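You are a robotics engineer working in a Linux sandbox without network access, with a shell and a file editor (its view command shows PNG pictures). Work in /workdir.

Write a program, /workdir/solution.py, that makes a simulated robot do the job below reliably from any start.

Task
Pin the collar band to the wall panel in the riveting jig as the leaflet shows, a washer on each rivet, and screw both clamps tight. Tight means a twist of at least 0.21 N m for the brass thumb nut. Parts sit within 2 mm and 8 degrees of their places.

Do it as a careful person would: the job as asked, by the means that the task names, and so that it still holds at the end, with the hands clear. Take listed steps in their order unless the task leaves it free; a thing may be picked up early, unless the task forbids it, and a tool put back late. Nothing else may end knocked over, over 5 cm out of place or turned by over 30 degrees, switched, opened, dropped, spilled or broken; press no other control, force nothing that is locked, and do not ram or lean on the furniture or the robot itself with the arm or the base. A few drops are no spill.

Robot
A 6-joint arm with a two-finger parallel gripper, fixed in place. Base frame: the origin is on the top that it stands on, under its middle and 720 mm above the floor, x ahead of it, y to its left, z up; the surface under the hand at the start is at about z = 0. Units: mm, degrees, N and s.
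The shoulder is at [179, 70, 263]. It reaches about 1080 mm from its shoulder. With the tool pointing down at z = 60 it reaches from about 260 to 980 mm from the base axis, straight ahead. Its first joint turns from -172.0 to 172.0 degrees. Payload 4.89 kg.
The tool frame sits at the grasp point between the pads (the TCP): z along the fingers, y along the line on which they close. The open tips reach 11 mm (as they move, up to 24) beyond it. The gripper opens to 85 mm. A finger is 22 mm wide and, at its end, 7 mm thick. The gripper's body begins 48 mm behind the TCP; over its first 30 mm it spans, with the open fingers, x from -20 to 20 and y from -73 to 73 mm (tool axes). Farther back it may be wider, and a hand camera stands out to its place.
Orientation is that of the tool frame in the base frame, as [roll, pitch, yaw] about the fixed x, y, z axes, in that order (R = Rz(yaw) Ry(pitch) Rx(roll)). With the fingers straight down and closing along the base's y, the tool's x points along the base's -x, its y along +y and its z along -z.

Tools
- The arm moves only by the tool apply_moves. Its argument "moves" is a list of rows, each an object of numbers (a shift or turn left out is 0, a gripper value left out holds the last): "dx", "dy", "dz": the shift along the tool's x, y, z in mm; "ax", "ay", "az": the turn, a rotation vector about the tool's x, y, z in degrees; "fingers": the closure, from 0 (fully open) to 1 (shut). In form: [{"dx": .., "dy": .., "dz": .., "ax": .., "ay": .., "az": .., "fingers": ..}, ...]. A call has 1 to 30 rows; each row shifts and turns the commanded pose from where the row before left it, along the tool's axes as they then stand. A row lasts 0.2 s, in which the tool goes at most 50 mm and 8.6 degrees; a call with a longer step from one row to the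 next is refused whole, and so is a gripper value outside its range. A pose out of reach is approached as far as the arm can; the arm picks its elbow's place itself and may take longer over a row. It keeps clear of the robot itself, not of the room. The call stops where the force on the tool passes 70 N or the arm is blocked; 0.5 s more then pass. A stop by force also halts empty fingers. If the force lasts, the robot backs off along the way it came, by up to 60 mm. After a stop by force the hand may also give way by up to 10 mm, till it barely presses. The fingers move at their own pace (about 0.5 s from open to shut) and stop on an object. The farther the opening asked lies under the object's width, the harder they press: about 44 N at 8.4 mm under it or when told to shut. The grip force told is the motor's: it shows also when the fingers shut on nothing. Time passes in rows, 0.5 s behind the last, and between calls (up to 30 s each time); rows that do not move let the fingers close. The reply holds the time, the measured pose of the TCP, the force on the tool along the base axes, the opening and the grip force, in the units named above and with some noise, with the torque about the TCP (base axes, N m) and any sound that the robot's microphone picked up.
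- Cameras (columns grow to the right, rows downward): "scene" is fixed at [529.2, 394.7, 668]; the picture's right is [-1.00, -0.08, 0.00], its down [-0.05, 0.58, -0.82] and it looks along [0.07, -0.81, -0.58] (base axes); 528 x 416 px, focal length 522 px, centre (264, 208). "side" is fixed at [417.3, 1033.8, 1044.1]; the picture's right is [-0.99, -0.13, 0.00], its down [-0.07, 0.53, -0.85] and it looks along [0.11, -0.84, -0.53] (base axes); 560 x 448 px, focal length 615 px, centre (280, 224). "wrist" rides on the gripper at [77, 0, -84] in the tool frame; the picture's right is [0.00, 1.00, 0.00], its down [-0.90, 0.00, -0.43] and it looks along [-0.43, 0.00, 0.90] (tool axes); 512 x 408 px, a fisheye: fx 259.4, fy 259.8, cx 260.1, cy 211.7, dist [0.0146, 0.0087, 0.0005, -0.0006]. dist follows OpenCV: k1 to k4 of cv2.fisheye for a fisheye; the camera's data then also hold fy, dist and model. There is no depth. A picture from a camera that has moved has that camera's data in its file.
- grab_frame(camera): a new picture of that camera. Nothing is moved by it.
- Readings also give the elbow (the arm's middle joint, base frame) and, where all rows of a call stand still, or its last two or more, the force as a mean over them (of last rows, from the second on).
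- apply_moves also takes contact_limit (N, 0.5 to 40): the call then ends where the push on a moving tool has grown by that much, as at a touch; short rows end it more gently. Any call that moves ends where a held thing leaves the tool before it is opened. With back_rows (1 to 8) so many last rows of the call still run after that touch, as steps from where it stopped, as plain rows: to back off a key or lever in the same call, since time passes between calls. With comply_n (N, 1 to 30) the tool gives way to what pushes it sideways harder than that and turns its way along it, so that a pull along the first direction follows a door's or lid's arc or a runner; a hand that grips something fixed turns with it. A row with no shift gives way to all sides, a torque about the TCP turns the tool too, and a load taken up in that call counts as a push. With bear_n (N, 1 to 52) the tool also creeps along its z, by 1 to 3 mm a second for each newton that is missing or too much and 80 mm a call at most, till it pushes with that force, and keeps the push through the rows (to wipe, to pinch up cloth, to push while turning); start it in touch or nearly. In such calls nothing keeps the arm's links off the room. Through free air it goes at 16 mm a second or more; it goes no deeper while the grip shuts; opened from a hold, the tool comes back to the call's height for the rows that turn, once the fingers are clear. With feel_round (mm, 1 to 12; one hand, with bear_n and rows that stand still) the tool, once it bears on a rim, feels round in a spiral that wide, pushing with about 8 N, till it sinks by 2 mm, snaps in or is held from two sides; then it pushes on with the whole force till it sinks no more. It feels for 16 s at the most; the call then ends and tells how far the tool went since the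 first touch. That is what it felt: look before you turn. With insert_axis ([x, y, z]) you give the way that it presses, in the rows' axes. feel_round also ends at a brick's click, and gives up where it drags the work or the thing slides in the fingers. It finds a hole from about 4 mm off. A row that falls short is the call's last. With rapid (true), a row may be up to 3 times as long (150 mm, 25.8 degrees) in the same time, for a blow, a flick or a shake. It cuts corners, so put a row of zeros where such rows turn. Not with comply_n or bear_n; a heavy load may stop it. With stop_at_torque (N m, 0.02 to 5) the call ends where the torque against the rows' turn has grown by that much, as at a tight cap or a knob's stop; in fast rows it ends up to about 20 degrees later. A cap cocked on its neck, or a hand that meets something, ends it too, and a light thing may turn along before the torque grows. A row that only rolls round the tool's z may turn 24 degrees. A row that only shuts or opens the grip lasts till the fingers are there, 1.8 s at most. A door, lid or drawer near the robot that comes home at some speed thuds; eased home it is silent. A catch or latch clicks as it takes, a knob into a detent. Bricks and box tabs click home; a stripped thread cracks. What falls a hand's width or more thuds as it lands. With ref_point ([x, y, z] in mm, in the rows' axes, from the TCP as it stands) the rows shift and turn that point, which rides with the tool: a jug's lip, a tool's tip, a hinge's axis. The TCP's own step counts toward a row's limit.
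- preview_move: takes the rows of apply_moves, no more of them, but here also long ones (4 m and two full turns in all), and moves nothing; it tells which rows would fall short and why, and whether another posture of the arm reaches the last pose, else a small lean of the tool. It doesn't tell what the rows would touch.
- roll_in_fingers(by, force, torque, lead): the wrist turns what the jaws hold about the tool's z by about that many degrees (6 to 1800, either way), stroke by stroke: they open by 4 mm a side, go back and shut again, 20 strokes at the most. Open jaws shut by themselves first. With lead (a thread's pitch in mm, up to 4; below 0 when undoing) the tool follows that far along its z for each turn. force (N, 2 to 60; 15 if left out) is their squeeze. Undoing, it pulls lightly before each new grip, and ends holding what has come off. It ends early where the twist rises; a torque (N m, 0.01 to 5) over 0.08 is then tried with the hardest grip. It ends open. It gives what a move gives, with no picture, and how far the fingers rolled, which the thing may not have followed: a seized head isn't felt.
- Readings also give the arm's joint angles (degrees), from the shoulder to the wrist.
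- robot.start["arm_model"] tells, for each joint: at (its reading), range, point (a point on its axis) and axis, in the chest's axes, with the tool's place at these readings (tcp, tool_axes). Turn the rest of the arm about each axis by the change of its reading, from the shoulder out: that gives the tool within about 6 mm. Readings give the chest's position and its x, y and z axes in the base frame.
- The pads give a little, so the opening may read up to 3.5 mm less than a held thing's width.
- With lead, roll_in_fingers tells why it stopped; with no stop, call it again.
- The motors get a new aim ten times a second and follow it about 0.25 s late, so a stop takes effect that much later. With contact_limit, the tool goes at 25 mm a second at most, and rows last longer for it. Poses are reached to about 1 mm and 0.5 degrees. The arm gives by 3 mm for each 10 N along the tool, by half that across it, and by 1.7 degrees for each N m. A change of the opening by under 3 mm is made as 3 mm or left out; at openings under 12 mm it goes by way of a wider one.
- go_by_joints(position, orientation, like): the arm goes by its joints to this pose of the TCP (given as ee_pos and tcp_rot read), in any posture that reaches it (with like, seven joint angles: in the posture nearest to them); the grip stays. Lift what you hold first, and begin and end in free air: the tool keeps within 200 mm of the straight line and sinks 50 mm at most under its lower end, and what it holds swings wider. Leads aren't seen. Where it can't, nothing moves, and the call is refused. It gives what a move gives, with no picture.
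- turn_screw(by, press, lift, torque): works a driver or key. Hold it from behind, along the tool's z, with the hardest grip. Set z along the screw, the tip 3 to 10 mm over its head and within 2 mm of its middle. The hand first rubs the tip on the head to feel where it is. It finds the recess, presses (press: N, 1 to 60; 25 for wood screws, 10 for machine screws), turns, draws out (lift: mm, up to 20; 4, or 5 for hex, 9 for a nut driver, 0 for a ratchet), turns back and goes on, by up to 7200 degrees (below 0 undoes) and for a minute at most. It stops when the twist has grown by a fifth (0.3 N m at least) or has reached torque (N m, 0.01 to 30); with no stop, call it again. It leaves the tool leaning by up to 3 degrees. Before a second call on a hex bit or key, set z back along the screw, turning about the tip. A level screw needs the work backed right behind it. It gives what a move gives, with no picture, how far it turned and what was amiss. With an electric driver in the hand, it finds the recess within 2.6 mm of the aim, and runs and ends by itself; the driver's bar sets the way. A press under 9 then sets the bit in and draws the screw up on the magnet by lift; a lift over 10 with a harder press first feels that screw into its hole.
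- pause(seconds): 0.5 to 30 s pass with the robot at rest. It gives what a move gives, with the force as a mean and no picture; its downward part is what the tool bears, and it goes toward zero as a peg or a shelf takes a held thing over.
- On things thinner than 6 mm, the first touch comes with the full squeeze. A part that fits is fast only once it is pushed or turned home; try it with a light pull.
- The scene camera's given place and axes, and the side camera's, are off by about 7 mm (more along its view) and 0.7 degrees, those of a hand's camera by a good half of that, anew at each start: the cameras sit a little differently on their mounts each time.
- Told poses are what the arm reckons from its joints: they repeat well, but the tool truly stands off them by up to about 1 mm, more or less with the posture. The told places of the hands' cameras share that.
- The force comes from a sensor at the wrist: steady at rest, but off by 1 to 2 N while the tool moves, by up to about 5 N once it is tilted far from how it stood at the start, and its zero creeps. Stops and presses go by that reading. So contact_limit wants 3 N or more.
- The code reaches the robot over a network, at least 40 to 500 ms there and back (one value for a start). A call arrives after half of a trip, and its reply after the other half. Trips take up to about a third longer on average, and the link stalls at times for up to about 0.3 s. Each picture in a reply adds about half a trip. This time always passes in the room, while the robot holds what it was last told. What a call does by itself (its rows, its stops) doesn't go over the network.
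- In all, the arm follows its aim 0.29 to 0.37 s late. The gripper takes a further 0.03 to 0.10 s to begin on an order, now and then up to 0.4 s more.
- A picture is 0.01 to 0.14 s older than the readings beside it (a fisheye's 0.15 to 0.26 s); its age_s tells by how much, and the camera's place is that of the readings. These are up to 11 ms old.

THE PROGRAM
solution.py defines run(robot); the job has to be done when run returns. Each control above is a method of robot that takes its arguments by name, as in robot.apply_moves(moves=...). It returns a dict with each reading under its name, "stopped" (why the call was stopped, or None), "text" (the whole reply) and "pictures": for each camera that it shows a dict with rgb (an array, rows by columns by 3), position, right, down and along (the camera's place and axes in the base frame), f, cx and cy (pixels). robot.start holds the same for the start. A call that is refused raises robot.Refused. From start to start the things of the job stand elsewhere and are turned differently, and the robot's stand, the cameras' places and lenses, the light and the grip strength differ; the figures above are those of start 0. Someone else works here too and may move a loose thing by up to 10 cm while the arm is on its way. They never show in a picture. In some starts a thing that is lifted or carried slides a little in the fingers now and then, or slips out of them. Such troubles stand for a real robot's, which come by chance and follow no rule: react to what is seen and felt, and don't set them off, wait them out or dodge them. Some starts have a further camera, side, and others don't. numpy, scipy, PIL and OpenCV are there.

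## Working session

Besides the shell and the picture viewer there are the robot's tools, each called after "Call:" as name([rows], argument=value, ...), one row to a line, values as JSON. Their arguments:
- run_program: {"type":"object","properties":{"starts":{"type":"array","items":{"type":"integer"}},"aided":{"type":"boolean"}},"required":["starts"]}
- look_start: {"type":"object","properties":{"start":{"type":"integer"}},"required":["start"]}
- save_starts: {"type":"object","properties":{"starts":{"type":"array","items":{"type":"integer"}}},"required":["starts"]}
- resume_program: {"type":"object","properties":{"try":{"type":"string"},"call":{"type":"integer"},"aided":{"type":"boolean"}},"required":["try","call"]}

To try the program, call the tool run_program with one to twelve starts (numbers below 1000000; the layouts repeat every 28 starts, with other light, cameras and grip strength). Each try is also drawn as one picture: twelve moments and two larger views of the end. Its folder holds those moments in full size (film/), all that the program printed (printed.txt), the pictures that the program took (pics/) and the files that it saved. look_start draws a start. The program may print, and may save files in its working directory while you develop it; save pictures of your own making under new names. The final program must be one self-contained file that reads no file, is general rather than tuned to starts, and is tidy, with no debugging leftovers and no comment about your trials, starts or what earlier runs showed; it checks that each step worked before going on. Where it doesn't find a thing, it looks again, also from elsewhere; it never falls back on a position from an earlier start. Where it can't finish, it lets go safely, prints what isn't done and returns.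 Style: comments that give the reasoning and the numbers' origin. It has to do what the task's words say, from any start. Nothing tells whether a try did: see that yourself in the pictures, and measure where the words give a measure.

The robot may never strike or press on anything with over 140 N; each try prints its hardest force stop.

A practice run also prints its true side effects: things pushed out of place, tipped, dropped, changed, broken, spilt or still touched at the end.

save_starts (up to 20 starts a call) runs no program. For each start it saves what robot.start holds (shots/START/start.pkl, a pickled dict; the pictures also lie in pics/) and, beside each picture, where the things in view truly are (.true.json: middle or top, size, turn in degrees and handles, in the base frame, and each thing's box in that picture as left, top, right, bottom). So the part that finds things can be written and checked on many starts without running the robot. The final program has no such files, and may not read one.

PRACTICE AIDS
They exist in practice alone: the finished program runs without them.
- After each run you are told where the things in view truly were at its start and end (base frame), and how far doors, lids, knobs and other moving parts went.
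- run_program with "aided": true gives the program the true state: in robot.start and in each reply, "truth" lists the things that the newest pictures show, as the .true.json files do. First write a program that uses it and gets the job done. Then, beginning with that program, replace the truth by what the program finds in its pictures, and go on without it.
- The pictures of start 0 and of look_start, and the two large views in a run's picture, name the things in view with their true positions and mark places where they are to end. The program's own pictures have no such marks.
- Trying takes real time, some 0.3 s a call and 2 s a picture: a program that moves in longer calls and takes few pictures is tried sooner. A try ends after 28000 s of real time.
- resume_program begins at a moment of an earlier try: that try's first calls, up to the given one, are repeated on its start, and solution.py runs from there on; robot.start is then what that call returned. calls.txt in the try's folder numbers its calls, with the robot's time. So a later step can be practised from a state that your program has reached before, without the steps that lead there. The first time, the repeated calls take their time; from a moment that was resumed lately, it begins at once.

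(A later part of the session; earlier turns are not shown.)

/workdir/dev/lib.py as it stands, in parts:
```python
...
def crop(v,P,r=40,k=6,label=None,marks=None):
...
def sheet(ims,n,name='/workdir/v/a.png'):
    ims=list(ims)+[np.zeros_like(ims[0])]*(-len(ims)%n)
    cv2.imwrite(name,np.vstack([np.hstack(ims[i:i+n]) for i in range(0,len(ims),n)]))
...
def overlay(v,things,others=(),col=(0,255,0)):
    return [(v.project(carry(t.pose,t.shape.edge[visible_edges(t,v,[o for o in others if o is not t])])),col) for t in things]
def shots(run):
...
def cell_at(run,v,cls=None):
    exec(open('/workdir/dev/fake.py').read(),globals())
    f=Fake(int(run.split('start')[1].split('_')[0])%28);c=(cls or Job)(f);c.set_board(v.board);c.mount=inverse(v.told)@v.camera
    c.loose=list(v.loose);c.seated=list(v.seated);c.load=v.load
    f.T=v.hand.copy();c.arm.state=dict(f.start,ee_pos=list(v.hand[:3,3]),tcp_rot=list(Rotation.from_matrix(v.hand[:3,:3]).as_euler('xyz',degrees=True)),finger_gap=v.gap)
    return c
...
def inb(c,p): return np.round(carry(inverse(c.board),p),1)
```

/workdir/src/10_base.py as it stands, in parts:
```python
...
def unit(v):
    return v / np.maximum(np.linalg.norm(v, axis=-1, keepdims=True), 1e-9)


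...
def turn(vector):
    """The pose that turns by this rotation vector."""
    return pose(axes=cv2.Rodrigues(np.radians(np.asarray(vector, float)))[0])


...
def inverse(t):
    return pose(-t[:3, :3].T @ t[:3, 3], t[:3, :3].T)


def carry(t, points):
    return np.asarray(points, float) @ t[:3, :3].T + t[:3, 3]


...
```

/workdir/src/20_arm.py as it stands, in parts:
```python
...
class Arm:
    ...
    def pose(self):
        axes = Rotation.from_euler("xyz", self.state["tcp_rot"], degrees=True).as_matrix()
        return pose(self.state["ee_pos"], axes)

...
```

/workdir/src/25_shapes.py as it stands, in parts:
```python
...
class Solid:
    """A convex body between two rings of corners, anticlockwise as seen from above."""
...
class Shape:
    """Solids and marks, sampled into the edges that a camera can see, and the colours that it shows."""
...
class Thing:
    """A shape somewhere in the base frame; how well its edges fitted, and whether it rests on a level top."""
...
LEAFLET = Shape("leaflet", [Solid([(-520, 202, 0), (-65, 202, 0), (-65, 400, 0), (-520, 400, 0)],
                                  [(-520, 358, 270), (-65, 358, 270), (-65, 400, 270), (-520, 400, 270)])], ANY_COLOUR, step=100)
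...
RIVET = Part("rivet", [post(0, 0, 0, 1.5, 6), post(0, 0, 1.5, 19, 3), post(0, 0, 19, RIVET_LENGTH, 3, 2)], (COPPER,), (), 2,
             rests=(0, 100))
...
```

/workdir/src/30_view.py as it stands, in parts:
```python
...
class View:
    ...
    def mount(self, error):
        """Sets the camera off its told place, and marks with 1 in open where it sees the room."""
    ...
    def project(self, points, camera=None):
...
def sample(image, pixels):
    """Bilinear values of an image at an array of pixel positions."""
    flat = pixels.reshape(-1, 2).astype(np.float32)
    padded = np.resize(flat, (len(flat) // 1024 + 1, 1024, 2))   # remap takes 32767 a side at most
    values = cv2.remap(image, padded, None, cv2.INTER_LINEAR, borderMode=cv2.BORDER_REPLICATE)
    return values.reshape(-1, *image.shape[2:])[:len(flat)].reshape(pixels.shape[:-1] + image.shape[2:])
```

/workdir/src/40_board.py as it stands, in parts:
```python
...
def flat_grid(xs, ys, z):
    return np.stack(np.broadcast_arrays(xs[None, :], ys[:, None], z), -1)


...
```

```bash
cd /workdir && cat src/70_handling.py src/80_job.py; cat dev/trace.py dev/lib.py dev/randplan.py dev/fake.py
```

```text
# ---------------------------------------------------------------------------
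# Handling one part
# ---------------------------------------------------------------------------

LEAD = 1.25         # the pitch of the M8 studs
TORQUE = 0.32       # half as much again as the 0.21 N m that count as tight, for the sensor's error
NUT_ENTRY = 3.5     # a nut drops this far over the stud's end before the thread meets
SEARCH = (0, 0), (0, 0), (0.7, 0), (-0.7, 0), (0, 0.7), (0, -0.7)   # aims for one attempt after the other


def entry_height(shape, goal):
    """How far above its goal a part meets what guides it: the pocket's rim, the rivets' tips, the stud's end."""
    guide = JIG_TOP if shape is RIVET else STUD_TOP if shape in (CLAMP, NUT) else POCKET_FLOOR + RIVET_LENGTH
    return guide - goal[2, 3] - 3 * (shape is CLAMP)   # the clamp's hole begins 3 mm above its heel


def guided_points(shape):
    """The points of a part that have to meet their counterparts: the end holes, the clamp's hole and tail."""
    return [(-80, 0, 0), (80, 0, 0)] if shape in SHEETS else [(0, 0, 0), (-21, 0, 0)] if shape is CLAMP else [(0, 0, 0), (0, 0, 20)]


class Hand(Cell):
    def __init__(self, robot):
        super().__init__(robot)
        self.pinch = self.origin = self.empty_gap = None   # how the load is held, and where it came from

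    def inspect(self, thing):
        """The thing as close pictures from two sides show it, or from three if it doesn't stand."""
        views, sheet = [], thing.shape in SHEETS
        for count in range(3):
            views += filter(None, [self.look_at(thing.middle + 4 * Z, 215 if sheet else 160, views)])
            if count and views:
                same = [t for t in self.scan(views, thing.middle, 110 if sheet else 40) if t.shape is thing.shape]
                if not same:
                    raise Trouble(f"the {thing.shape.name} is not where it was seen")
                thing = min(same, key=lambda other: np.linalg.norm(other.middle - thing.middle))
                if thing.rests and thing.tilt < 10:
                    break
        return thing

    def take(self, thing, plan):
        """Takes a part, after a last look from straight over the grasp, and lifts it."""
        arm, name = self.arm, thing.shape.name
        arm.open_to(opening(plan.pinch))
        self.travel(raised(plan.hand, HOVER))
        seen, share = fit_level(thing, [self.picture()], [other for other in self.things if other is not thing])
        note("confirm", np.round(seen.middle - thing.middle, 1), round(share, 2), round(thing.fit, 2))
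        if share < 0.6 * thing.fit:
            raise Trouble(f"the {name} is no longer where it was")
        hand = seen.pose @ inverse(thing.pose) @ plan.hand
        tips = [(x, 0, tip_reach(plan.pinch.width)) for x in (-11, 11)] + [(0, 0, 0)]
        if not arm.lower(raised(hand, 9), 3, 6, tips):
            arm.settle(raised(hand, 3), tips)
            arm.lower(hand, 1, 4, tips)
        note("down", arm.state["stopped"], np.round((inverse(hand) @ arm.pose)[:3, 3], 1))
        if arm.over(hand) > 1.8:
            raise Trouble(f"the fingers met something beside the {name}")
        off = (inverse(arm.pose) @ hand)[:3, 3] * (1, 0, 1)   # the pads centre the part along y
        asked = plan.pinch.width - 2.8 if thing.shape is WASHER else 0   # a hard grip on its rim may flip a washer
        arm.open_to(asked)
        note("shut", arm.gap, arm.state["grasp_force"], arm.state["contact_force"])
        if not max(plan.pinch.width - 3.5, asked + 0.6 + (asked > 0)) < arm.gap < plan.pinch.width + 2:
            raise Trouble(f"the fingers shut to {arm.gap:.0f} mm on the {name}")
        self.loose.remove(thing)
        self.load = Thing(thing.shape, shift(*off) @ inverse(hand) @ seen.pose)
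        self.pinch, self.origin, self.empty_gap = plan.pinch, seen.pose, (asked + arm.gap) / 2
        arm.lift(HOVER)
        self.check_grip()

    def holds(self):
        return self.load is not None and self.arm.gap > self.empty_gap

    def check_grip(self):
        if not self.holds():
            raise Trouble(f"the {self.load.shape.name} slipped out of the fingers")

    def check_load(self, view):
        """Fits the part in the fingers, where it can slide along the pads and swing about the closing line.

        One view can't tell a shift towards the camera from a slide downwards. The grasp is good
        to half a millimetre, so whatever goes beyond that is put down to a slide."""
        shape, centre = self.load.shape, shift(*carry(self.load.pose, self.pinch.point))
        centre[:3, :3] = bend(Z, view.hand[:3, :3].T @ -Z)[:3, :3]

        def held(n):
            return Thing(shape, centre @ nudge(n) @ inverse(centre) @ self.load.pose)

        def arrange(n):
            return [(Thing(shape, view.hand @ held(n).pose), view, view.camera, self.things)]

        firm = (1.5, 0.5, 1, 1.5, 1.5, 1) if shape in SHEETS else (0.5, 0.2, 0.2, 0.3, 0.5, 0.3)
        slid = (1.5, 0.5, 4, 3, 6, 1) if shape in SHEETS else (0.4, 0.2, 4, 0.3, 3, 0.3)
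        (numbers, (share,)), (moved, (moved_share,)) = (fit_edges(arrange, firm, (3, 2, 1.5)),
                                                        fit_edges(arrange, slid, (10, 7, 5, 3, 2, 1.5)))
        note("load", np.round(numbers, 1), round(share, 2), np.round(moved, 1), round(moved_share, 2), truth_off(self, held(numbers)))
        if moved_share > share + 0.1 or abs(moved[2]) > 1.5 and moved_share > share - 0.05:
            numbers, share = moved, moved_share
        if share < 0.35:
            raise Trouble(f"the {shape.name} has shifted in the fingers")
        self.load = held(numbers)

    def anchor(self, view):
        """How far the jig stands off its reckoned place as this view sees it: the arm errs with its posture."""
        marks = [thing for thing in self.fixtures if thing.shape in (JIG, POSTS)]
        others = self.things + ([Thing(self.load.shape, view.hand @ self.load.pose)] if self.load else [])

        def arrange(n):
            return [(Thing(t.shape, shift(*n) @ t.pose), view, view.camera, [o for o in others if o is not t]) for t in marks]

        numbers, shares = fit_edges(arrange, (0.6, 0.6, 0.3), (3, 2, 1.5))
        note("anchor", np.round(self.board[:3, :3].T @ numbers, 2), np.round(shares, 2))
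        return shift(*numbers)

    def aim(self, goal):
        """The hand's pose that brings the load to the goal. A round load keeps the spin that it has."""
        if self.load.shape.round:
            now = self.arm.pose @ self.load.pose
            goal = pose(goal[:3, 3], (bend(now[:3, 2], goal[:3, 2]) @ now)[:3, :3])
        return goal @ inverse(self.load.pose)

    def release(self):
        """Lets go and lifts the hand clear; returns the part as it was let go."""
        thing, self.load = Thing(self.load.shape, self.arm.pose @ self.load.pose), None
        self.arm.open_to(max(opening(self.pinch), self.arm.gap))
        self.arm.lift(HOVER)
        return thing

    def set_down(self, goal):
        """Lowers the load at that pose till it touches, and lets go."""
        hand, points = goal @ inverse(self.load.pose), carry(self.load.pose, guided_points(self.load.shape))
        self.travel(raised(hand, HOVER))
        if not self.arm.lower(raised(hand, 10), 3, 5, points):
            self.arm.lower(raised(hand, -1), 1, 3, points)
        note("set down", round(self.arm.over(hand), 1), bool(self.arm.state["stopped"]))
        self.loose.append(self.release())

    def insert(self, goal):
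        """Brings the load over its goal, sights it and the jig in one picture, and lowers it till it sits."""
        arm, shape = self.arm, self.load.shape
        entry = entry_height(shape, goal)
        self.travel(raised(goal @ inverse(self.load.pose), entry + 12))
        for offset in SEARCH:
            self.check_grip()
            view = self.picture()
            self.check_load(view)
            hand = self.aim(shift(*self.board[:3, :2] @ offset) @ self.anchor(view) @ goal)
            points = carry(self.load.pose, guided_points(shape))
            arm.go(arm.spare_turn(raised(hand, entry + 8), points))
            arm.settle(raised(hand, entry + 2), points)
            note("off", np.round((carry(arm.pose, points) - carry(hand, points))[:, :2] @ self.board[:2, :2], 1).tolist())
            touched = arm.lower(raised(hand, 0 if shape is WASHER else -1.5), 1, 4, points)
            self.check_grip()
            note("in", round(arm.over(hand), 1), "of", round(entry, 1), touched, arm.state["contact_force"], arm.state["torque"])
            if shape in (CLAMP, NUT) and arm.over(hand) > entry - 2:
                # The stud's end is blunt and bears the push, so the hand may feel round for the hole.
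                arm.send([{}] * 2, bear_n=8, feel_round=3, insert_axis=(arm.pose[:3, :3].T @ -Z).tolist())
                self.check_grip()
                note("felt", round(arm.over(hand), 1), np.round((arm.pose - hand)[:2, 3] @ self.board[:2, :2], 1), arm.state["text"].split("]]")[-1])
            if arm.over(hand) < (entry - 2 if shape is NUT else 1.2 if shape is RIVET else 3):
                return
            arm.lift(entry + 12 - arm.over(hand))
        raise Trouble(f"the {shape.name} did not go on")

    def screw(self, seat):
        """Runs the held nut down its stud and tightens it, setting the hand true after each two turns."""
        arm = self.arm
        nut = arm.pose @ self.load.pose
        grip, turns = nut[2, 3] - seat[2, 3], 0.0
        level = arm.pose[2, 3] - nut[2, 3]
        while turns < (grip + 3) / LEAD:
            stopped = arm.call(self.robot.roll_in_fingers, by=720, force=15, torque=TORQUE, lead=LEAD)
            turns += arm.state["fingers rolled"] / 360
            note("roll", round(turns, 2), round(arm.pose[2, 3] - level - seat[2, 3], 1), stopped, np.round(arm.state["tcp_rot"], 1))
            height = seat[2, 3] + level + max(grip - LEAD * turns, 0)
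            arm.go(shift(*nut[:2, 3], height) @ hand_down(heading(arm.pose[:3, 0])))
            if stopped:
                again = arm.call(self.robot.roll_in_fingers, by=45, force=15, torque=TORQUE, lead=LEAD)
                note("again", again, arm.state["fingers rolled"], arm.state["text"].split("]]")[-1])
                turns += arm.state["fingers rolled"] / 360
                if again and "twist" in again:
                    return
        raise Trouble("the nut did not get tight")

    def sits(self, thing, views):
        """Do the views show the thing within 2 mm of its seat?"""
        others = [other for other in self.things if other is not thing]
        for view in views:
            expected = Thing(thing.shape, self.anchor(view) @ thing.pose)
            seen, share = fit_level(expected, [view], others, (3, 2, 1.5))
            off = np.abs(carry(seen.pose, guided_points(thing.shape)) - carry(expected.pose, guided_points(thing.shape))).max()
            note("sits", thing.shape.name, round(off, 1), round(share, 2))
            if share > 0.45 and off < 2:
                return True
        return False


# ---------------------------------------------------------------------------
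# The job
# ---------------------------------------------------------------------------

def seats(board):
    """The leaflet's steps in their order: each part as it sits when it is in place."""
    return ([Thing(RIVET, board @ shift(x, 0, POCKET_FLOOR)) for x in POCKETS]
            + [Thing(PANEL, board @ shift(z=JIG_TOP)), Thing(BAND, board @ shift(z=JIG_TOP + SHEET))]
            + [Thing(WASHER, board @ shift(x, 0, JIG_TOP + 2 * SHEET)) for x in POCKETS]
            + [Thing(CLAMP, board @ shift(x, 0, JIG_TOP) @ turn(Z * heading((-x, 0)))) for x in STUDS]
            + [Thing(NUT, board @ shift(x, 0, JIG_TOP + CLAMP_HIGH)) for x in STUDS])


class Job(Hand):
    def __init__(self, robot):
        super().__init__(robot)
        self.steps = []
        self.failures = []   # the places of parts that could not be brought on

    @property
    def open_steps(self):
        return [step for step in self.steps if step not in self.seated]

    def on_jig(self, thing):
        return inside(carry(inverse(self.board) @ thing.pose, thing.shape.edge)[:, :2], (JIG.box[0][:2], JIG.box[1][:2]), 0).any()

    def failed_at(self, thing):
        return sum(np.linalg.norm(place - thing.middle) < 15 for place in self.failures)

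    def choose(self, shape):
        """The part to take next: whatever lies in the way on the jig, else the likeliest of that shape."""
        for look in range(3):
            wanted = [t for t in self.loose if t.shape is shape or self.on_jig(t)]
            if wanted:
                return max(wanted, key=lambda t: 3 * self.on_jig(t) + t.fit + t.rests - t.tilt / 100 - self.failed_at(t))
            note("survey", look)
            self.scan(self.survey(SURVEYS[1 - look % 2]), self.board[:3, 3], 900)
        raise Trouble(f"no loose {shape.name} is to be seen")

    def advance(self, step):
        """Brings a part to the step's seat, or to a spot where it can be taken better."""
        thing = self.inspect(self.choose(step.shape))
        skipped = self.failed_at(thing)
        self.failures.append(thing.middle)
        options = list(itertools.islice(plans(self, thing, step.pose if thing.shape is step.shape else None), skipped + 1))
        if not options:
            raise Trouble(f"the fingers have no room at the {thing.shape.name}")
        plan = options[skipped % len(options)]
        note("==", thing.shape.name, np.round(carry(inverse(self.board), thing.middle), 1), round(thing.tilt), thing.info, plan.final, plan.pinch.cost, round(np.degrees(np.arcsin(plan.hand[2, 0]))))
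        self.take(thing, plan)
        if not plan.final:
            self.set_down(plan.goal)
            return
        self.insert(plan.goal)
        if step.shape is NUT:
            self.screw(step.pose)
        self.release()
        first = self.picture()
        if not (self.sits(step, [first]) or self.sits(step, filter(None, [self.look_at(step.middle, 180, [first])]))):
            raise Trouble(f"the {step.shape.name} does not sit in its place")
        self.seated.append(step)

    def review(self):
        """Looks at the jig from two sides: which of the next seats are taken, do the rivets still stand
        while nothing holds them, and does anything lie about?"""
        views, middle = [], carry(self.board, (0, 10, JIG_TOP))
        for _ in range(2):
            views += filter(None, [self.look_at(middle, 190, views, sights=[(12, 0), (-5, 0)], yaws=(90, 270))])
        shape = self.open_steps[0].shape
        for step in [s for s in self.open_steps if s.shape is shape and shape is not NUT]:
            if self.sits(step, views):
                self.seated.append(step)
        if all(thing.shape is RIVET for thing in self.seated):
            self.seated = [rivet for rivet in self.seated if self.sits(rivet, views)]
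        self.scan(views, middle, 190)

    def recover(self):
        """Empties the hand, and looks at the place of the trouble and at the jig."""
        arm, place = self.arm, self.arm.pose[:3, 3] * (1, 1, 0) + 20 * Z
        if self.holds():
            arm.lift(HOVER)
            self.set_down(self.origin)
        elif self.load or arm.pose[2, 3] < 90:
            self.load = None
            arm.open_to(max(arm.gap + 6, 13))
            arm.lift(HOVER)
        views = []
        for _ in range(2):
            views += filter(None, [self.look_at(place, 230, views, sights=[(8, 0)])])
        self.scan(views, place, 150)
        self.review()

    def assemble(self):
        self.find_board()
        self.steps = seats(self.board)
        tries, shaken = collections.Counter(), False
        while self.open_steps:
            step = self.open_steps[0]
            tries[step] += 1
            if tries[step] > 10:
                raise Trouble(f"ten tries did not bring a {step.shape.name} to its place")
            try:
                if shaken:
                    self.recover()
                else:
                    self.advance(step)
                    if step.shape is RIVET and self.open_steps[0].shape is PANEL:
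                        self.review()
                shaken = False
            except Trouble as trouble:
                note("TROUBLE", trouble)
                shaken = True


def run(robot):
    job = Job(robot)
    try:
        job.assemble()
    except Trouble as trouble:
        print("Stopped:", trouble)
    job.arm.lift(60)
    if job.open_steps:
        print("Not in place:", ", ".join(step.shape.name for step in job.open_steps))


import pickle,time,traceback,sys
LOG=[];SHOTS=[];CELL=[]
def note(*a):
    t=CELL[0].arm.state['time'] if CELL else 0
    LOG.append(f"{t:5.0f} c{NCALL[0]} p{len(SHOTS)} "+' '.join(str(x) for x in a).replace('np.float64','').replace('\n',' | '))
    open('log.txt','w').write('\n'.join(LOG)+'\n')
def _pack(t): return t and (t.shape.name,t.pose.copy())
NCALL=[0]
def _picture(self):
    if not CELL: CELL.append(self)
    g=self.robot.grab_frame(camera='wrist');p=g['pictures']['wrist'];NCALL[0]+=1;f=sys._getframe(1)
    th=f.f_locals.get('thing') if f.f_code.co_name=='take' else f.f_locals.get('step')
    SHOTS.append(dict(name=f.f_code.co_name,pic=p,hand=self.arm.pose,gap=self.arm.gap,mount=self.mount,board=self.board,truth=g.get('truth'),thing=_pack(th),call=NCALL[0],
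        load=_pack(self.load),loose=[_pack(t) for t in self.loose],seated=[_pack(t) for t in self.seated]))
    return View(p,self.arm.pose,self.arm.gap,self.mount)
Cell.picture=_picture
_call=Arm.call
def _counted(self,control,**k):
    NCALL[0]+=1;r=_call(self,control,**k)
    if r and 'as much as was asked' not in r or 'sound' in self.state['text']: note('STOP',r,self.gap,self.state['text'].split(']]')[-1][:150] if 'sound' in self.state['text'] else '')
    return r
Arm.call=_counted
def truth_off(cell,load):
    t=Thing(load.shape,cell.arm.pose@load.pose)
    c=[x for x in SHOTS[-1]['truth'] or [] if x['name'].endswith(load.shape.name)]
    if not c: return ''
    x=min(c,key=lambda x:np.linalg.norm(x['centre']-t.middle))
    return f"true {np.round(cell.arm.pose[:3,:3].T@(x['centre']-t.middle),1)} tilt {x['tilt']}/{t.tilt:.0f}"
_run=run
def run(robot):
    np.set_printoptions(suppress=True,linewidth=200)
    t0=time.time()
    try: _run(robot)
    except Exception: note(traceback.format_exc()[-900:]);print(traceback.format_exc()[-300:])
    pickle.dump(SHOTS,open('shots.pkl','wb'))
    print('seated',len(CELL[0].seated),'sim',round(CELL[0].arm.state['time']),'real',round(time.time()-t0),'pics',len(SHOTS),'troubles',sum('TROUBLE' in l for l in LOG))
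import glob,pickle,sys
for f in sorted(glob.glob('/workdir/src/*.py')): exec(compile(open(f).read(),f,'exec'))
def load(run):
    d=pickle.load(open(glob.glob(f'/workdir/runs/{run}*/data.pkl')[0],'rb'))
    vs={}
    for s in d['shots']:
        v=View(s['pic'],pose(s['pos'],Rotation.from_euler('xyz',s['rot'],degrees=True).as_matrix()),s['gap']);v.q=s['q'];vs[s['name']]=v
    return d,vs
def crop(v,P,r=40,k=6,label=None,marks=None):
    c=np.round(v.project(P)).astype(int)
    im=cv2.copyMakeBorder(v.rgb[:,:,::-1].astype(np.uint8),r+300,r+300,r+300,r+300,cv2.BORDER_CONSTANT)
    c=np.clip(c,-290,700)
    im=cv2.resize(im[c[1]+300:c[1]+2*r+300,c[0]+300:c[0]+2*r+300],(2*r*k,2*r*k),interpolation=cv2.INTER_CUBIC)
    for px,col in marks or []:
        for q in (px-c+r+0.5)*k-0.5:
            if np.abs(q).max()<1e4: cv2.circle(im,tuple(np.round(q*8).astype(int)),8,col,-1,cv2.LINE_AA,3)
    if label: cv2.putText(im,label,(3,14),0,0.5,(255,255,0),1)
    return im
def sheet(ims,n,name='/workdir/v/a.png'):
    ims=list(ims)+[np.zeros_like(ims[0])]*(-len(ims)%n)
    cv2.imwrite(name,np.vstack([np.hstack(ims[i:i+n]) for i in range(0,len(ims),n)]))
np.set_printoptions(suppress=True,linewidth=170)
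DATA=['009_start0','009_start5']+['010_start%d'%n for n in (3,22,6,8,21,12,1,17)]
def load2(run):
    exec(open('/workdir/dev/fake.py').read(),globals())
    d=pickle.load(open(f'/workdir/runs/{run}/data.pkl','rb'))
    cell=Cell(Fake(int(run.split('start')[1].split('_')[0])%28));cell.set_board(d['board']);cell.mount=d['mount']
    vs=[]
    for s in d['shots']:
        v=View(s['pic'],s['hand'],s['gap'],d['mount']);v.name=s['name'];v.truth=s['truth'];vs.append(v)
    p=[t for t in d['truth'] if 'panel' in t['name']][0]
    d['B']=shift(*p['centre'][:2])@turn(Z*p['yaw'])@shift(297,-107.7)
    return d,cell,vs
def recal(cell,vs):
    cell.calibrate(vs[:12],(5,3,2,1.5))
    for v in vs: v.mount(cell.mount)
SH={'rivet':RIVET,'nut':NUT,'clamp':CLAMP,'washer':WASHER,'panel':PANEL,'band':BAND}
def true_thing(t):
    s=SH[t['name'].split()[-1]]
    return Thing(s,shift(*t['centre'])@turn(Z*(t['yaw']+180*(s is CLAMP)))@(turn(Y*3.3) if s is CLAMP else np.eye(4))@shift(*-s.middle))
def report(found,truth,cell,d,only=None):
    out=[];left=list(found)
    for t in truth:
        k=t['name'].split()[-1]
        if k not in SH or (only and not only(t)): continue
        c=np.array(t['centre'])
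        m=[f for f in left if f.shape.name==k and np.linalg.norm(f.middle-c)<12]
        if not m: out.append(f"MISSED {k} {t['centre']} tilt {t['tilt']}");continue
        f=m[0];left.remove(f);e=f.middle-c
        if np.abs(e).max()>2.2 or abs(f.tilt-t['tilt'])>5 or (t['tilt']<4 and not f.info[3]): out.append(f"{k} {t['centre']} err {np.round(e,1)} tilt {f.tilt:.0f}/{t['tilt']} {f.info}")
    return out+[f"EXTRA {f.shape.name} {np.round(carry(inverse(cell.board),f.middle))} {f.info}" for f in left]
def overlay(v,things,others=(),col=(0,255,0)):
    return [(v.project(carry(t.pose,t.shape.edge[visible_edges(t,v,[o for o in others if o is not t])])),col) for t in things]
def shots(run):
    S=pickle.load(open(f'/workdir/runs/{run}/shots.pkl','rb'));out=[None]
    un=lambda t:t and Thing(SH[t[0]],t[1])
    for s in S:
        v=View(s['pic'],s['hand'],s['gap'],s['mount']);v.name=s['name'];v.truth=s['truth'];v.board=s['board'];v.thing=un(s['thing']);v.load=un(s['load'])
        v.loose=[un(t) for t in s['loose']];v.seated=[un(t) for t in s['seated']]
        v.fixtures=[] if v.board is None else [Thing(x,v.board) for x in (BENCH, WALLS, LEAFLET, BOARD, JIG, POSTS, WOODWORK)]
        v.held=v.load and Thing(v.load.shape,v.hand@v.load.pose);out.append(v)
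    return out
def show(v,label,r=52,k=3,lines=True):
    ts=[t for t in (v.held,v.thing) if t];c=ts[0].middle if ts and ts[0].shape not in SHEETS else carry(v.hand,(0,0,35))
    al=v.fixtures+v.seated+ts
    return crop(v,c,r,k,label,overlay(v,ts,al)+overlay(v,v.fixtures[4:6],al,(255,0,255)) if lines else None)
def cell_at(run,v,cls=None):
    exec(open('/workdir/dev/fake.py').read(),globals())
    f=Fake(int(run.split('start')[1].split('_')[0])%28);c=(cls or Job)(f);c.set_board(v.board);c.mount=inverse(v.told)@v.camera
    c.loose=list(v.loose);c.seated=list(v.seated);c.load=v.load
    f.T=v.hand.copy();c.arm.state=dict(f.start,ee_pos=list(v.hand[:3,3]),tcp_rot=list(Rotation.from_matrix(v.hand[:3,:3]).as_euler('xyz',degrees=True)),finger_gap=v.gap)
    return c
def note(*a): pass
def truth_off(*a): return ''
def inb(c,p): return np.round(carry(inverse(c.board),p),1)
exec(open('dev/lib.py').read());exec(open('dev/fake.py').read())
import time
from multiprocessing import Pool
STANDS=[(754,-743,135),(683,-813,135),(1058,-293,180),(1058,-193,180),(1058,-143,180),(1058,-93,180),(393,-142,-90)]
def chain(cell,th,seat):
    txt=''
    for k in range(4):
        t=time.time();p=next(plans(cell,th,seat),None);dt=time.time()-t
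        if p is None: return txt+f' NONE {dt:.0f}s',False
        pit=lambda h:round(np.degrees(np.arcsin(h[2,0])))
        txt+=f" [c{p.pinch.cost:.0f} p{pit(p.hand)}>{pit(p.goal@inverse(th.pose)@p.hand)} {dt:.0f}s]"
        cell.loose.remove(th)
        if p.final: return txt,True
        g=p.goal
        if angle(g[:3,2],Z)<20: g=shift(*g[:2,3],carry(g,th.shape.corners)[:,2].min())@turn(Z*heading(g[:3,0]))
        th=Thing(th.shape,g);cell.loose.append(th)
    return txt+' LOOP',False
def one(a):
    seed,fixed=a
    r=np.random.default_rng(seed);st=STANDS[seed%7 if not fixed else fixed[0]]
    cell=Cell(Fake(0));cell.set_board(shift(*st[:2])@turn(Z*st[2])@shift(297,-107.7))
    cell.loose=[Thing(PANEL,cell.board@shift(-298,80,20)),Thing(BAND,cell.board@shift(-298,5,20))]+[Thing(WASHER,cell.board@shift(x,4.5,24)) for x in PEGS]
    shape,rest=KIND
    while 1:
        x,y,yaw=fixed[1:] if fixed else (r.uniform(-100,440),r.uniform(-140,225),r.uniform(0,360))
        on=abs(x)<420 and -116<y<184
        t=shift(x,y,0)@turn(Z*yaw)@turn(Y*rest)@shift(*-shape.middle);t=raised(t,12*on-carry(t,shape.corners)[:,2].min())
        th=Thing(shape,cell.board@t)
        up=Thing(shape,raised(th.pose,1.5))
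        if fixed or all(up.gap_to(o,1)>=.9 for o in cell.things) and (not on or -110<y<178 and x<414): break
    cell.loose.append(th)
    txt,ok=chain(cell,th,[s for s in seats(cell.board) if s.shape is shape][0].pose)
    return ok,f"{seed} st{st} ({x:.0f},{y:.0f},{yaw:.0f}){txt}"
KIND=SH[sys.argv[1]],float(sys.argv[2])
jobs=[(n,None) for n in range(int(sys.argv[3]))]+([(0,(2,-54,209,89)),(0,(0,19,212.5,87)),(0,(6,287,202.7,30))] if KIND[0] is RIVET else [])
with Pool(2) as p: R=p.map(one,jobs,1)
print(sum(r[0] for r in R),'of',len(R));print('\n'.join([r[1] for r in R if not r[0]][:14]+['..']+[r[1] for r in R[-6:]]))
"""A kinematic stand-in for the robot, for catching plain errors before a run."""
import pickle,json,numpy as np
from scipy.spatial.transform import Rotation
class Fake:
    class Refused(Exception): pass
    def __init__(s,n):
        s.start=pickle.load(open(f'/workdir/shots/{n}/start.pkl','rb'))
        tr=json.load(open(f'/workdir/shots/{n}/pics/000_scene.true.json'));s.start['truth']=tr if isinstance(tr,list) else tr['things']
        s.st=dict(s.start);s.T=np.eye(4);s.T[:3,3]=s.st['ee_pos'];s.T[:3,:3]=Rotation.from_euler('xyz',s.st['tcp_rot'],degrees=True).as_matrix();s.T0=s.T.copy()
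    def apply_moves(s,moves,**k):
        for m in moves:
            d=np.eye(4);d[:3,3]=[m.get(a,0) for a in('dx','dy','dz')];r=[m.get(a,0) for a in('ax','ay','az')]
            assert np.linalg.norm(d[:3,3])<=50 and np.linalg.norm(r)<=8.6,m
            d[:3,:3]=Rotation.from_rotvec(r,degrees=True).as_matrix();s.T=s.T@d
            if 'fingers' in m: s.st['finger_gap']=85*(1-m['fingers'])
        s.st=dict(s.st,ee_pos=list(s.T[:3,3]),tcp_rot=list(Rotation.from_matrix(s.T[:3,:3]).as_euler('xyz',degrees=True)),time=s.st['time']+.2*len(moves)+.8)
        return s.st
    def grab_frame(s,camera):
        p=dict(s.start['pictures'][camera]);D=s.T@np.linalg.inv(s.T0)
        p['position']=D[:3,:3]@p['position']+D[:3,3]
        for k in('right','down','along'):p[k]=D[:3,:3]@p[k]
        return dict(pictures={camera:p})
```

```bash
cd /workdir && ls runs | tail -12 && grep -n -i "trouble\|==" runs/015_start30/log.txt | head -20 && cat > tmp.py <<'E'
exec(open('dev/lib.py').read())
V=shots('015_start30')
ims=[]
for i,v in enumerate(V):
    if v is None or v.board is None: continue
    P=carry(v.board,(-54,209,3))
    d=np.linalg.norm(v.eye-P)
    if d<230 and sample(v.open,v.project(P[None]))[0]>0.5:
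        ims.append(crop(v,P,50,4,f"{i} d{d:.0f}",overlay(v,[v.fixtures[2]]+[t for t in v.loose if np.linalg.norm(t.middle-P)<20])))
print(len(ims))
sheet(ims[:6],3)
E
python3 tmp.py
```

```text
013_start18
014_start18
014_start5
014_start9
015_start28
015_start30
015_start31
015_start34
015_start35
015_start36
015_start38
015_start49
1:   70 c28 p14 == rivet [154.9 -83.5  22.5] 0 (323, 0.98, 0.8, True, 2) True 0 0
29:  143 c94 p21 TROUBLE the rivet did not go on
51:  170 c108 p25 == rivet [377.9 -87.2  22.5] 0 (320, 0.98, 0.82, True, 2) True 0 0
61:  208 c135 p30 == rivet [258.9 -95.6  22.5] 0 (317, 0.96, 0.78, True, 2) True 0 0
71:  247 c163 p35 == rivet [402.6 173.9  22.5] 0 (315, 0.97, 0.75, True, 2) True 0 0
81:  278 c183 p40 == rivet [153.2 -85.8  22.5] 0 (321, 0.98, 0.81, True, 2) True 3 0
91:  327 c218 p46 TROUBLE the fingers have no room at the rivet
104:  361 c234 p53 TROUBLE the fingers have no room at the rivet
117:  388 c248 p59 TROUBLE the washer is not where it was seen
130:  415 c264 p66 TROUBLE the fingers have no room at the rivet
143:  442 c278 p72 TROUBLE the rivet is not where it was seen
9
```

View /workdir/v/a.png

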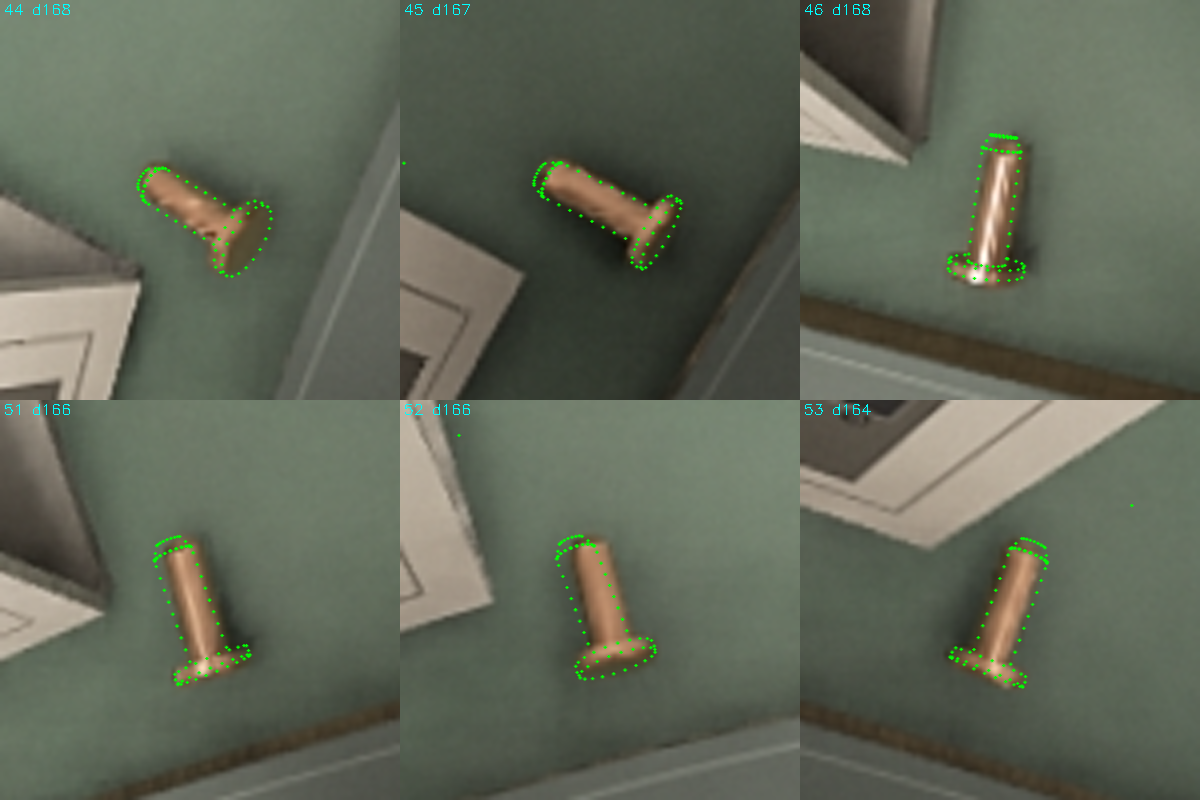

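```bash
cd /workdir && cat > tmp.py <<'E'
exec(open('dev/lib.py').read())
V=shots('015_start30')
obs={44:(140,283),45:(124,274),46:(110,163),51:(105,213),52:(93,200),53:(130,148)}
def res(p):
    r=[]
    for i,q in obs.items():
        v=V[i];P=carry(v.board,(-54,209,3));c=np.round(v.project(P)).astype(int)
        px=(np.array(q)+0.5)/4-0.5-50+c
        r+=list(v.project(carry(v.board,p))-px)
    return r
s=least_squares(res,(-67,205,0));print(s.x,np.round(s.fun,1))
v=V[46];c=cell_at('015_start30',v)
for t in V[47].loose:
    if t.shape is RIVET: print(inb(c,t.middle),t.tilt,inb(c,t.pose[:3,3]),inb(c,carry(t.pose,(0,0,21))))
ims=[]
for i in (44,46,51):
    v=V[i];L=Shape("l",LEAFLET.solids,step=6)
    ims.append(crop(v,carry(v.board,(-70,240,40)),190,1,str(i),overlay(v,[Thing(L,v.board)])))
sheet(ims,3)
E
python3 tmp.py
```

```text
[-69.54065208 213.33743962   6.01258301] [ 0.3 -0.   0.3 -0.4 -0.5 -0.2 -0.2 -0.3  0.1  0.3 -0.1 -0.1]
[-54.1 208.9   4.5] 100.0 [-54.3 198.5   6.3] [-53.8 219.2   2.6]
```

View /workdir/v/a.png

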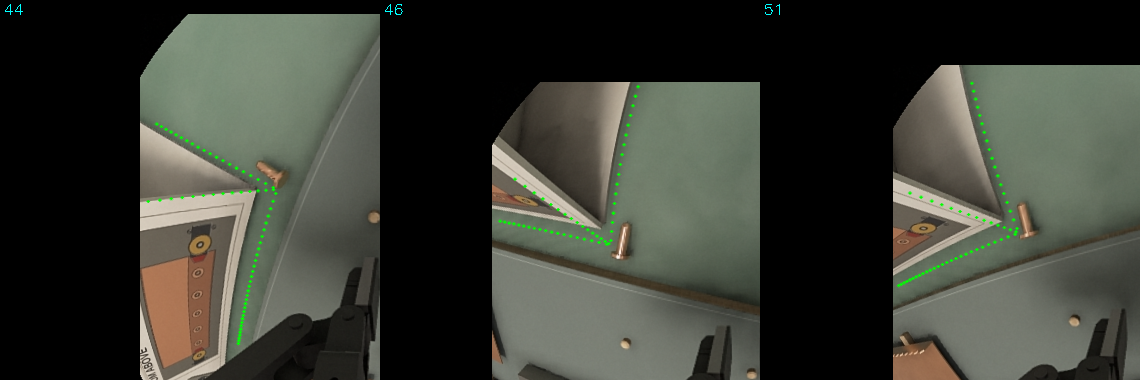

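```bash
cd /workdir && cat > tmp.py <<'E'
exec(open('dev/lib.py').read())
ims=[]
L=Shape("l",[Solid([(-520, 210, 0), (-69.5, 210, 0), (-69.5, 400, 0), (-520, 400, 0)],[(-520, 366, 270), (-69.5, 366, 270), (-69.5, 400, 270), (-520, 400, 270)])],step=5)
for run in '28 30 31 34 35 36 38 49'.split():
    V=shots('015_start'+run);b=V[-1].board;m=inverse(V[-1].told)@V[-1].camera
    P=carry(b,(-69.5,213.3,6))
    c=[v for v in V[2:] if sample(v.open,v.project(P[None]))[0]>0.5]
    c.sort(key=lambda v:np.linalg.norm(v.eye-P))
    for v in (c[0],c[min(4,len(c)-1)]):
        v.mount(m)
        ims.append(crop(v,P,45,3,f"{run} d{np.linalg.norm(v.eye-P):.0f}",overlay(v,[Thing(L,b)])+[(v.project(P[None]),(0,0,255))]))
sheet(ims,4)
E
python3 tmp.py
```

```text
(no output)
```

View /workdir/v/a.png

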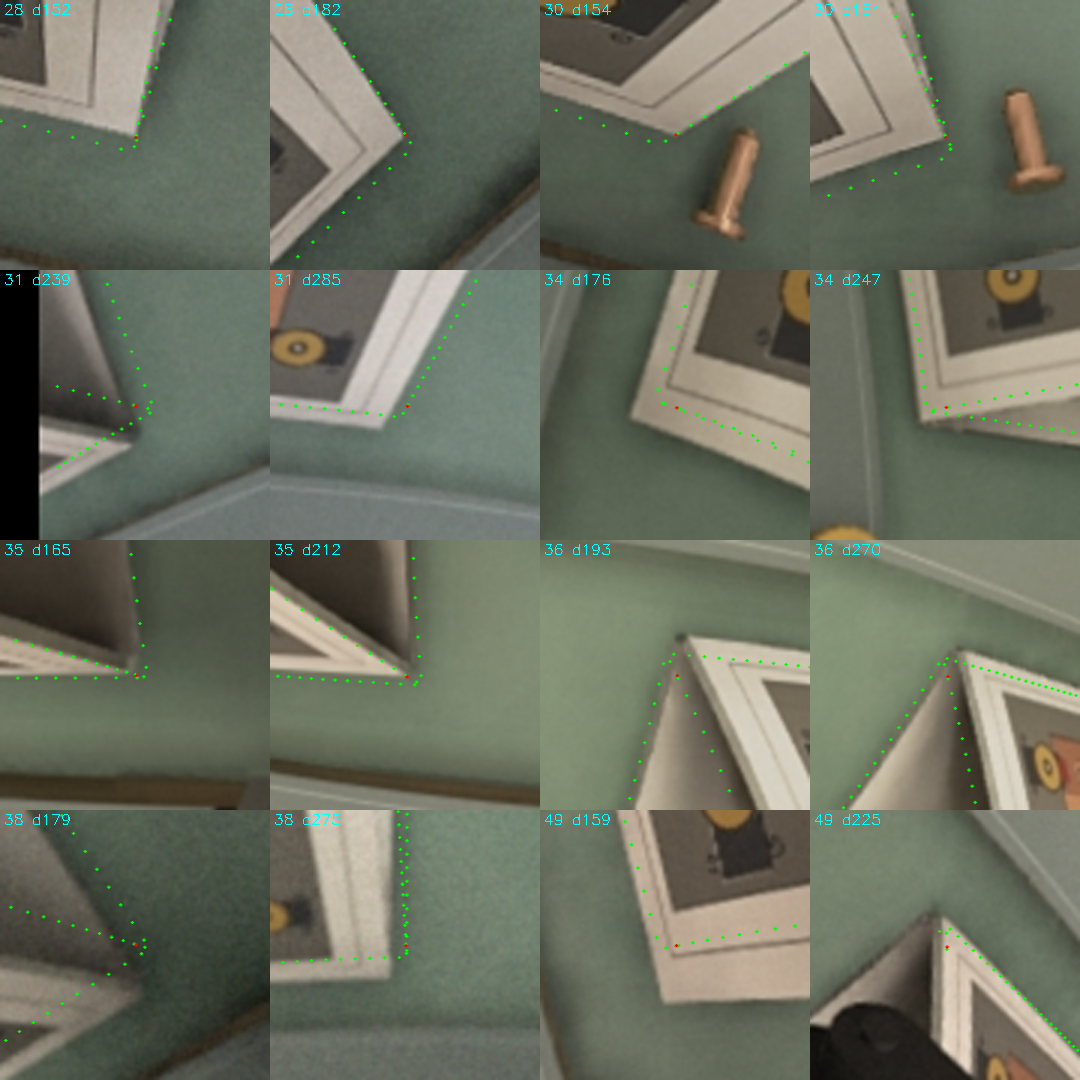

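```bash
cd /workdir && cat > tmp.py <<'E'
exec(open('dev/lib.py').read())
ims=[]
UP=unit(np.array([0,0.577,1.0]))
def find_leaflet(views,board,things,yaw=0):
    s=np.arange(6,120,6.0)[:,None]
    rim=np.vstack([-s*X,s*UP])@turn(Z*yaw)[:3,:3].T
    inward=np.vstack([0*s+UP,0*s-X])*2
    corners=flat_grid(np.arange(-100,-40,1.0),np.arange(185,240,1.0),6.0).reshape(-1,1,3)
    score=0
    for v in views:
        a,b=(v.project(carry(board,corners+rim+k*inward)) for k in (1,-1))
        g=np.log(v.light[...,0])
        score=score+np.sum(np.clip(sample(g,a)-sample(g,b),-0.5,0.5)*sample(v.open,a)*sample(v.open,b),1)
    return corners[score.argmax(),0],score.max()
import time
for run in '28 30 31 34 35 36 38 49'.split():
    V=shots('015_start'+run);b=V[-1].board;m=inverse(V[-1].told)@V[-1].camera
    vs=V[1:13]
    for v in vs: v.mount(m)
    t=time.time();P0,sc=find_leaflet(vs,b,[]);dt=time.time()-t
    print(run,P0,round(sc),round(dt,1),[(y,*[np.round(x).tolist() for x in find_leaflet(vs,b,[],y)]) for y in (-2,2)])
    P=carry(b,P0)
    c=[v for v in V[2:] if sample(v.open,v.project(P[None]))[0]>0.5]
    c.sort(key=lambda v:np.linalg.norm(v.eye-P))
    s=np.arange(0,120,6.0)[:,None]
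    for v in (c[0],c[min(4,len(c)-1)]):
        v.mount(m)
        ims.append(crop(v,P,45,3,f"{run} d{np.linalg.norm(v.eye-P):.0f}",[(v.project(carry(b,P0+np.vstack([-s*X,s*UP]))),(0,0,255))]))
sheet(ims,4)
E
python3 tmp.py
```

```text
28 [-68. 212.   6.] 76 0.3 [(-2, [-68.0, 211.0, 6.0], 74.0), (2, [-69.0, 215.0, 6.0], 73.0)]
30 [-69. 213.   6.] 68 0.3 [(-2, [-70.0, 211.0, 6.0], 62.0), (2, [-68.0, 215.0, 6.0], 64.0)]
31 [-75. 205.   6.] 78 0.2 [(-2, [-75.0, 203.0, 6.0], 81.0), (2, [-76.0, 206.0, 6.0], 69.0)]
34 [-63. 204.   6.] 80 0.3 [(-2, [-63.0, 201.0, 6.0], 76.0), (2, [-63.0, 206.0, 6.0], 79.0)]
35 [-69. 213.   6.] 60 0.3 [(-2, [-70.0, 211.0, 6.0], 56.0), (2, [-69.0, 215.0, 6.0], 56.0)]
36 [-69. 205.   6.] 71 0.2 [(-2, [-68.0, 202.0, 6.0], 72.0), (2, [-69.0, 206.0, 6.0], 62.0)]
38 [-73. 202.   6.] 69 0.3 [(-2, [-75.0, 201.0, 6.0], 64.0), (2, [-73.0, 204.0, 6.0], 65.0)]
49 [-58. 208.   6.] 75 0.3 [(-2, [-58.0, 206.0, 6.0], 76.0), (2, [-56.0, 210.0, 6.0], 62.0)]
```

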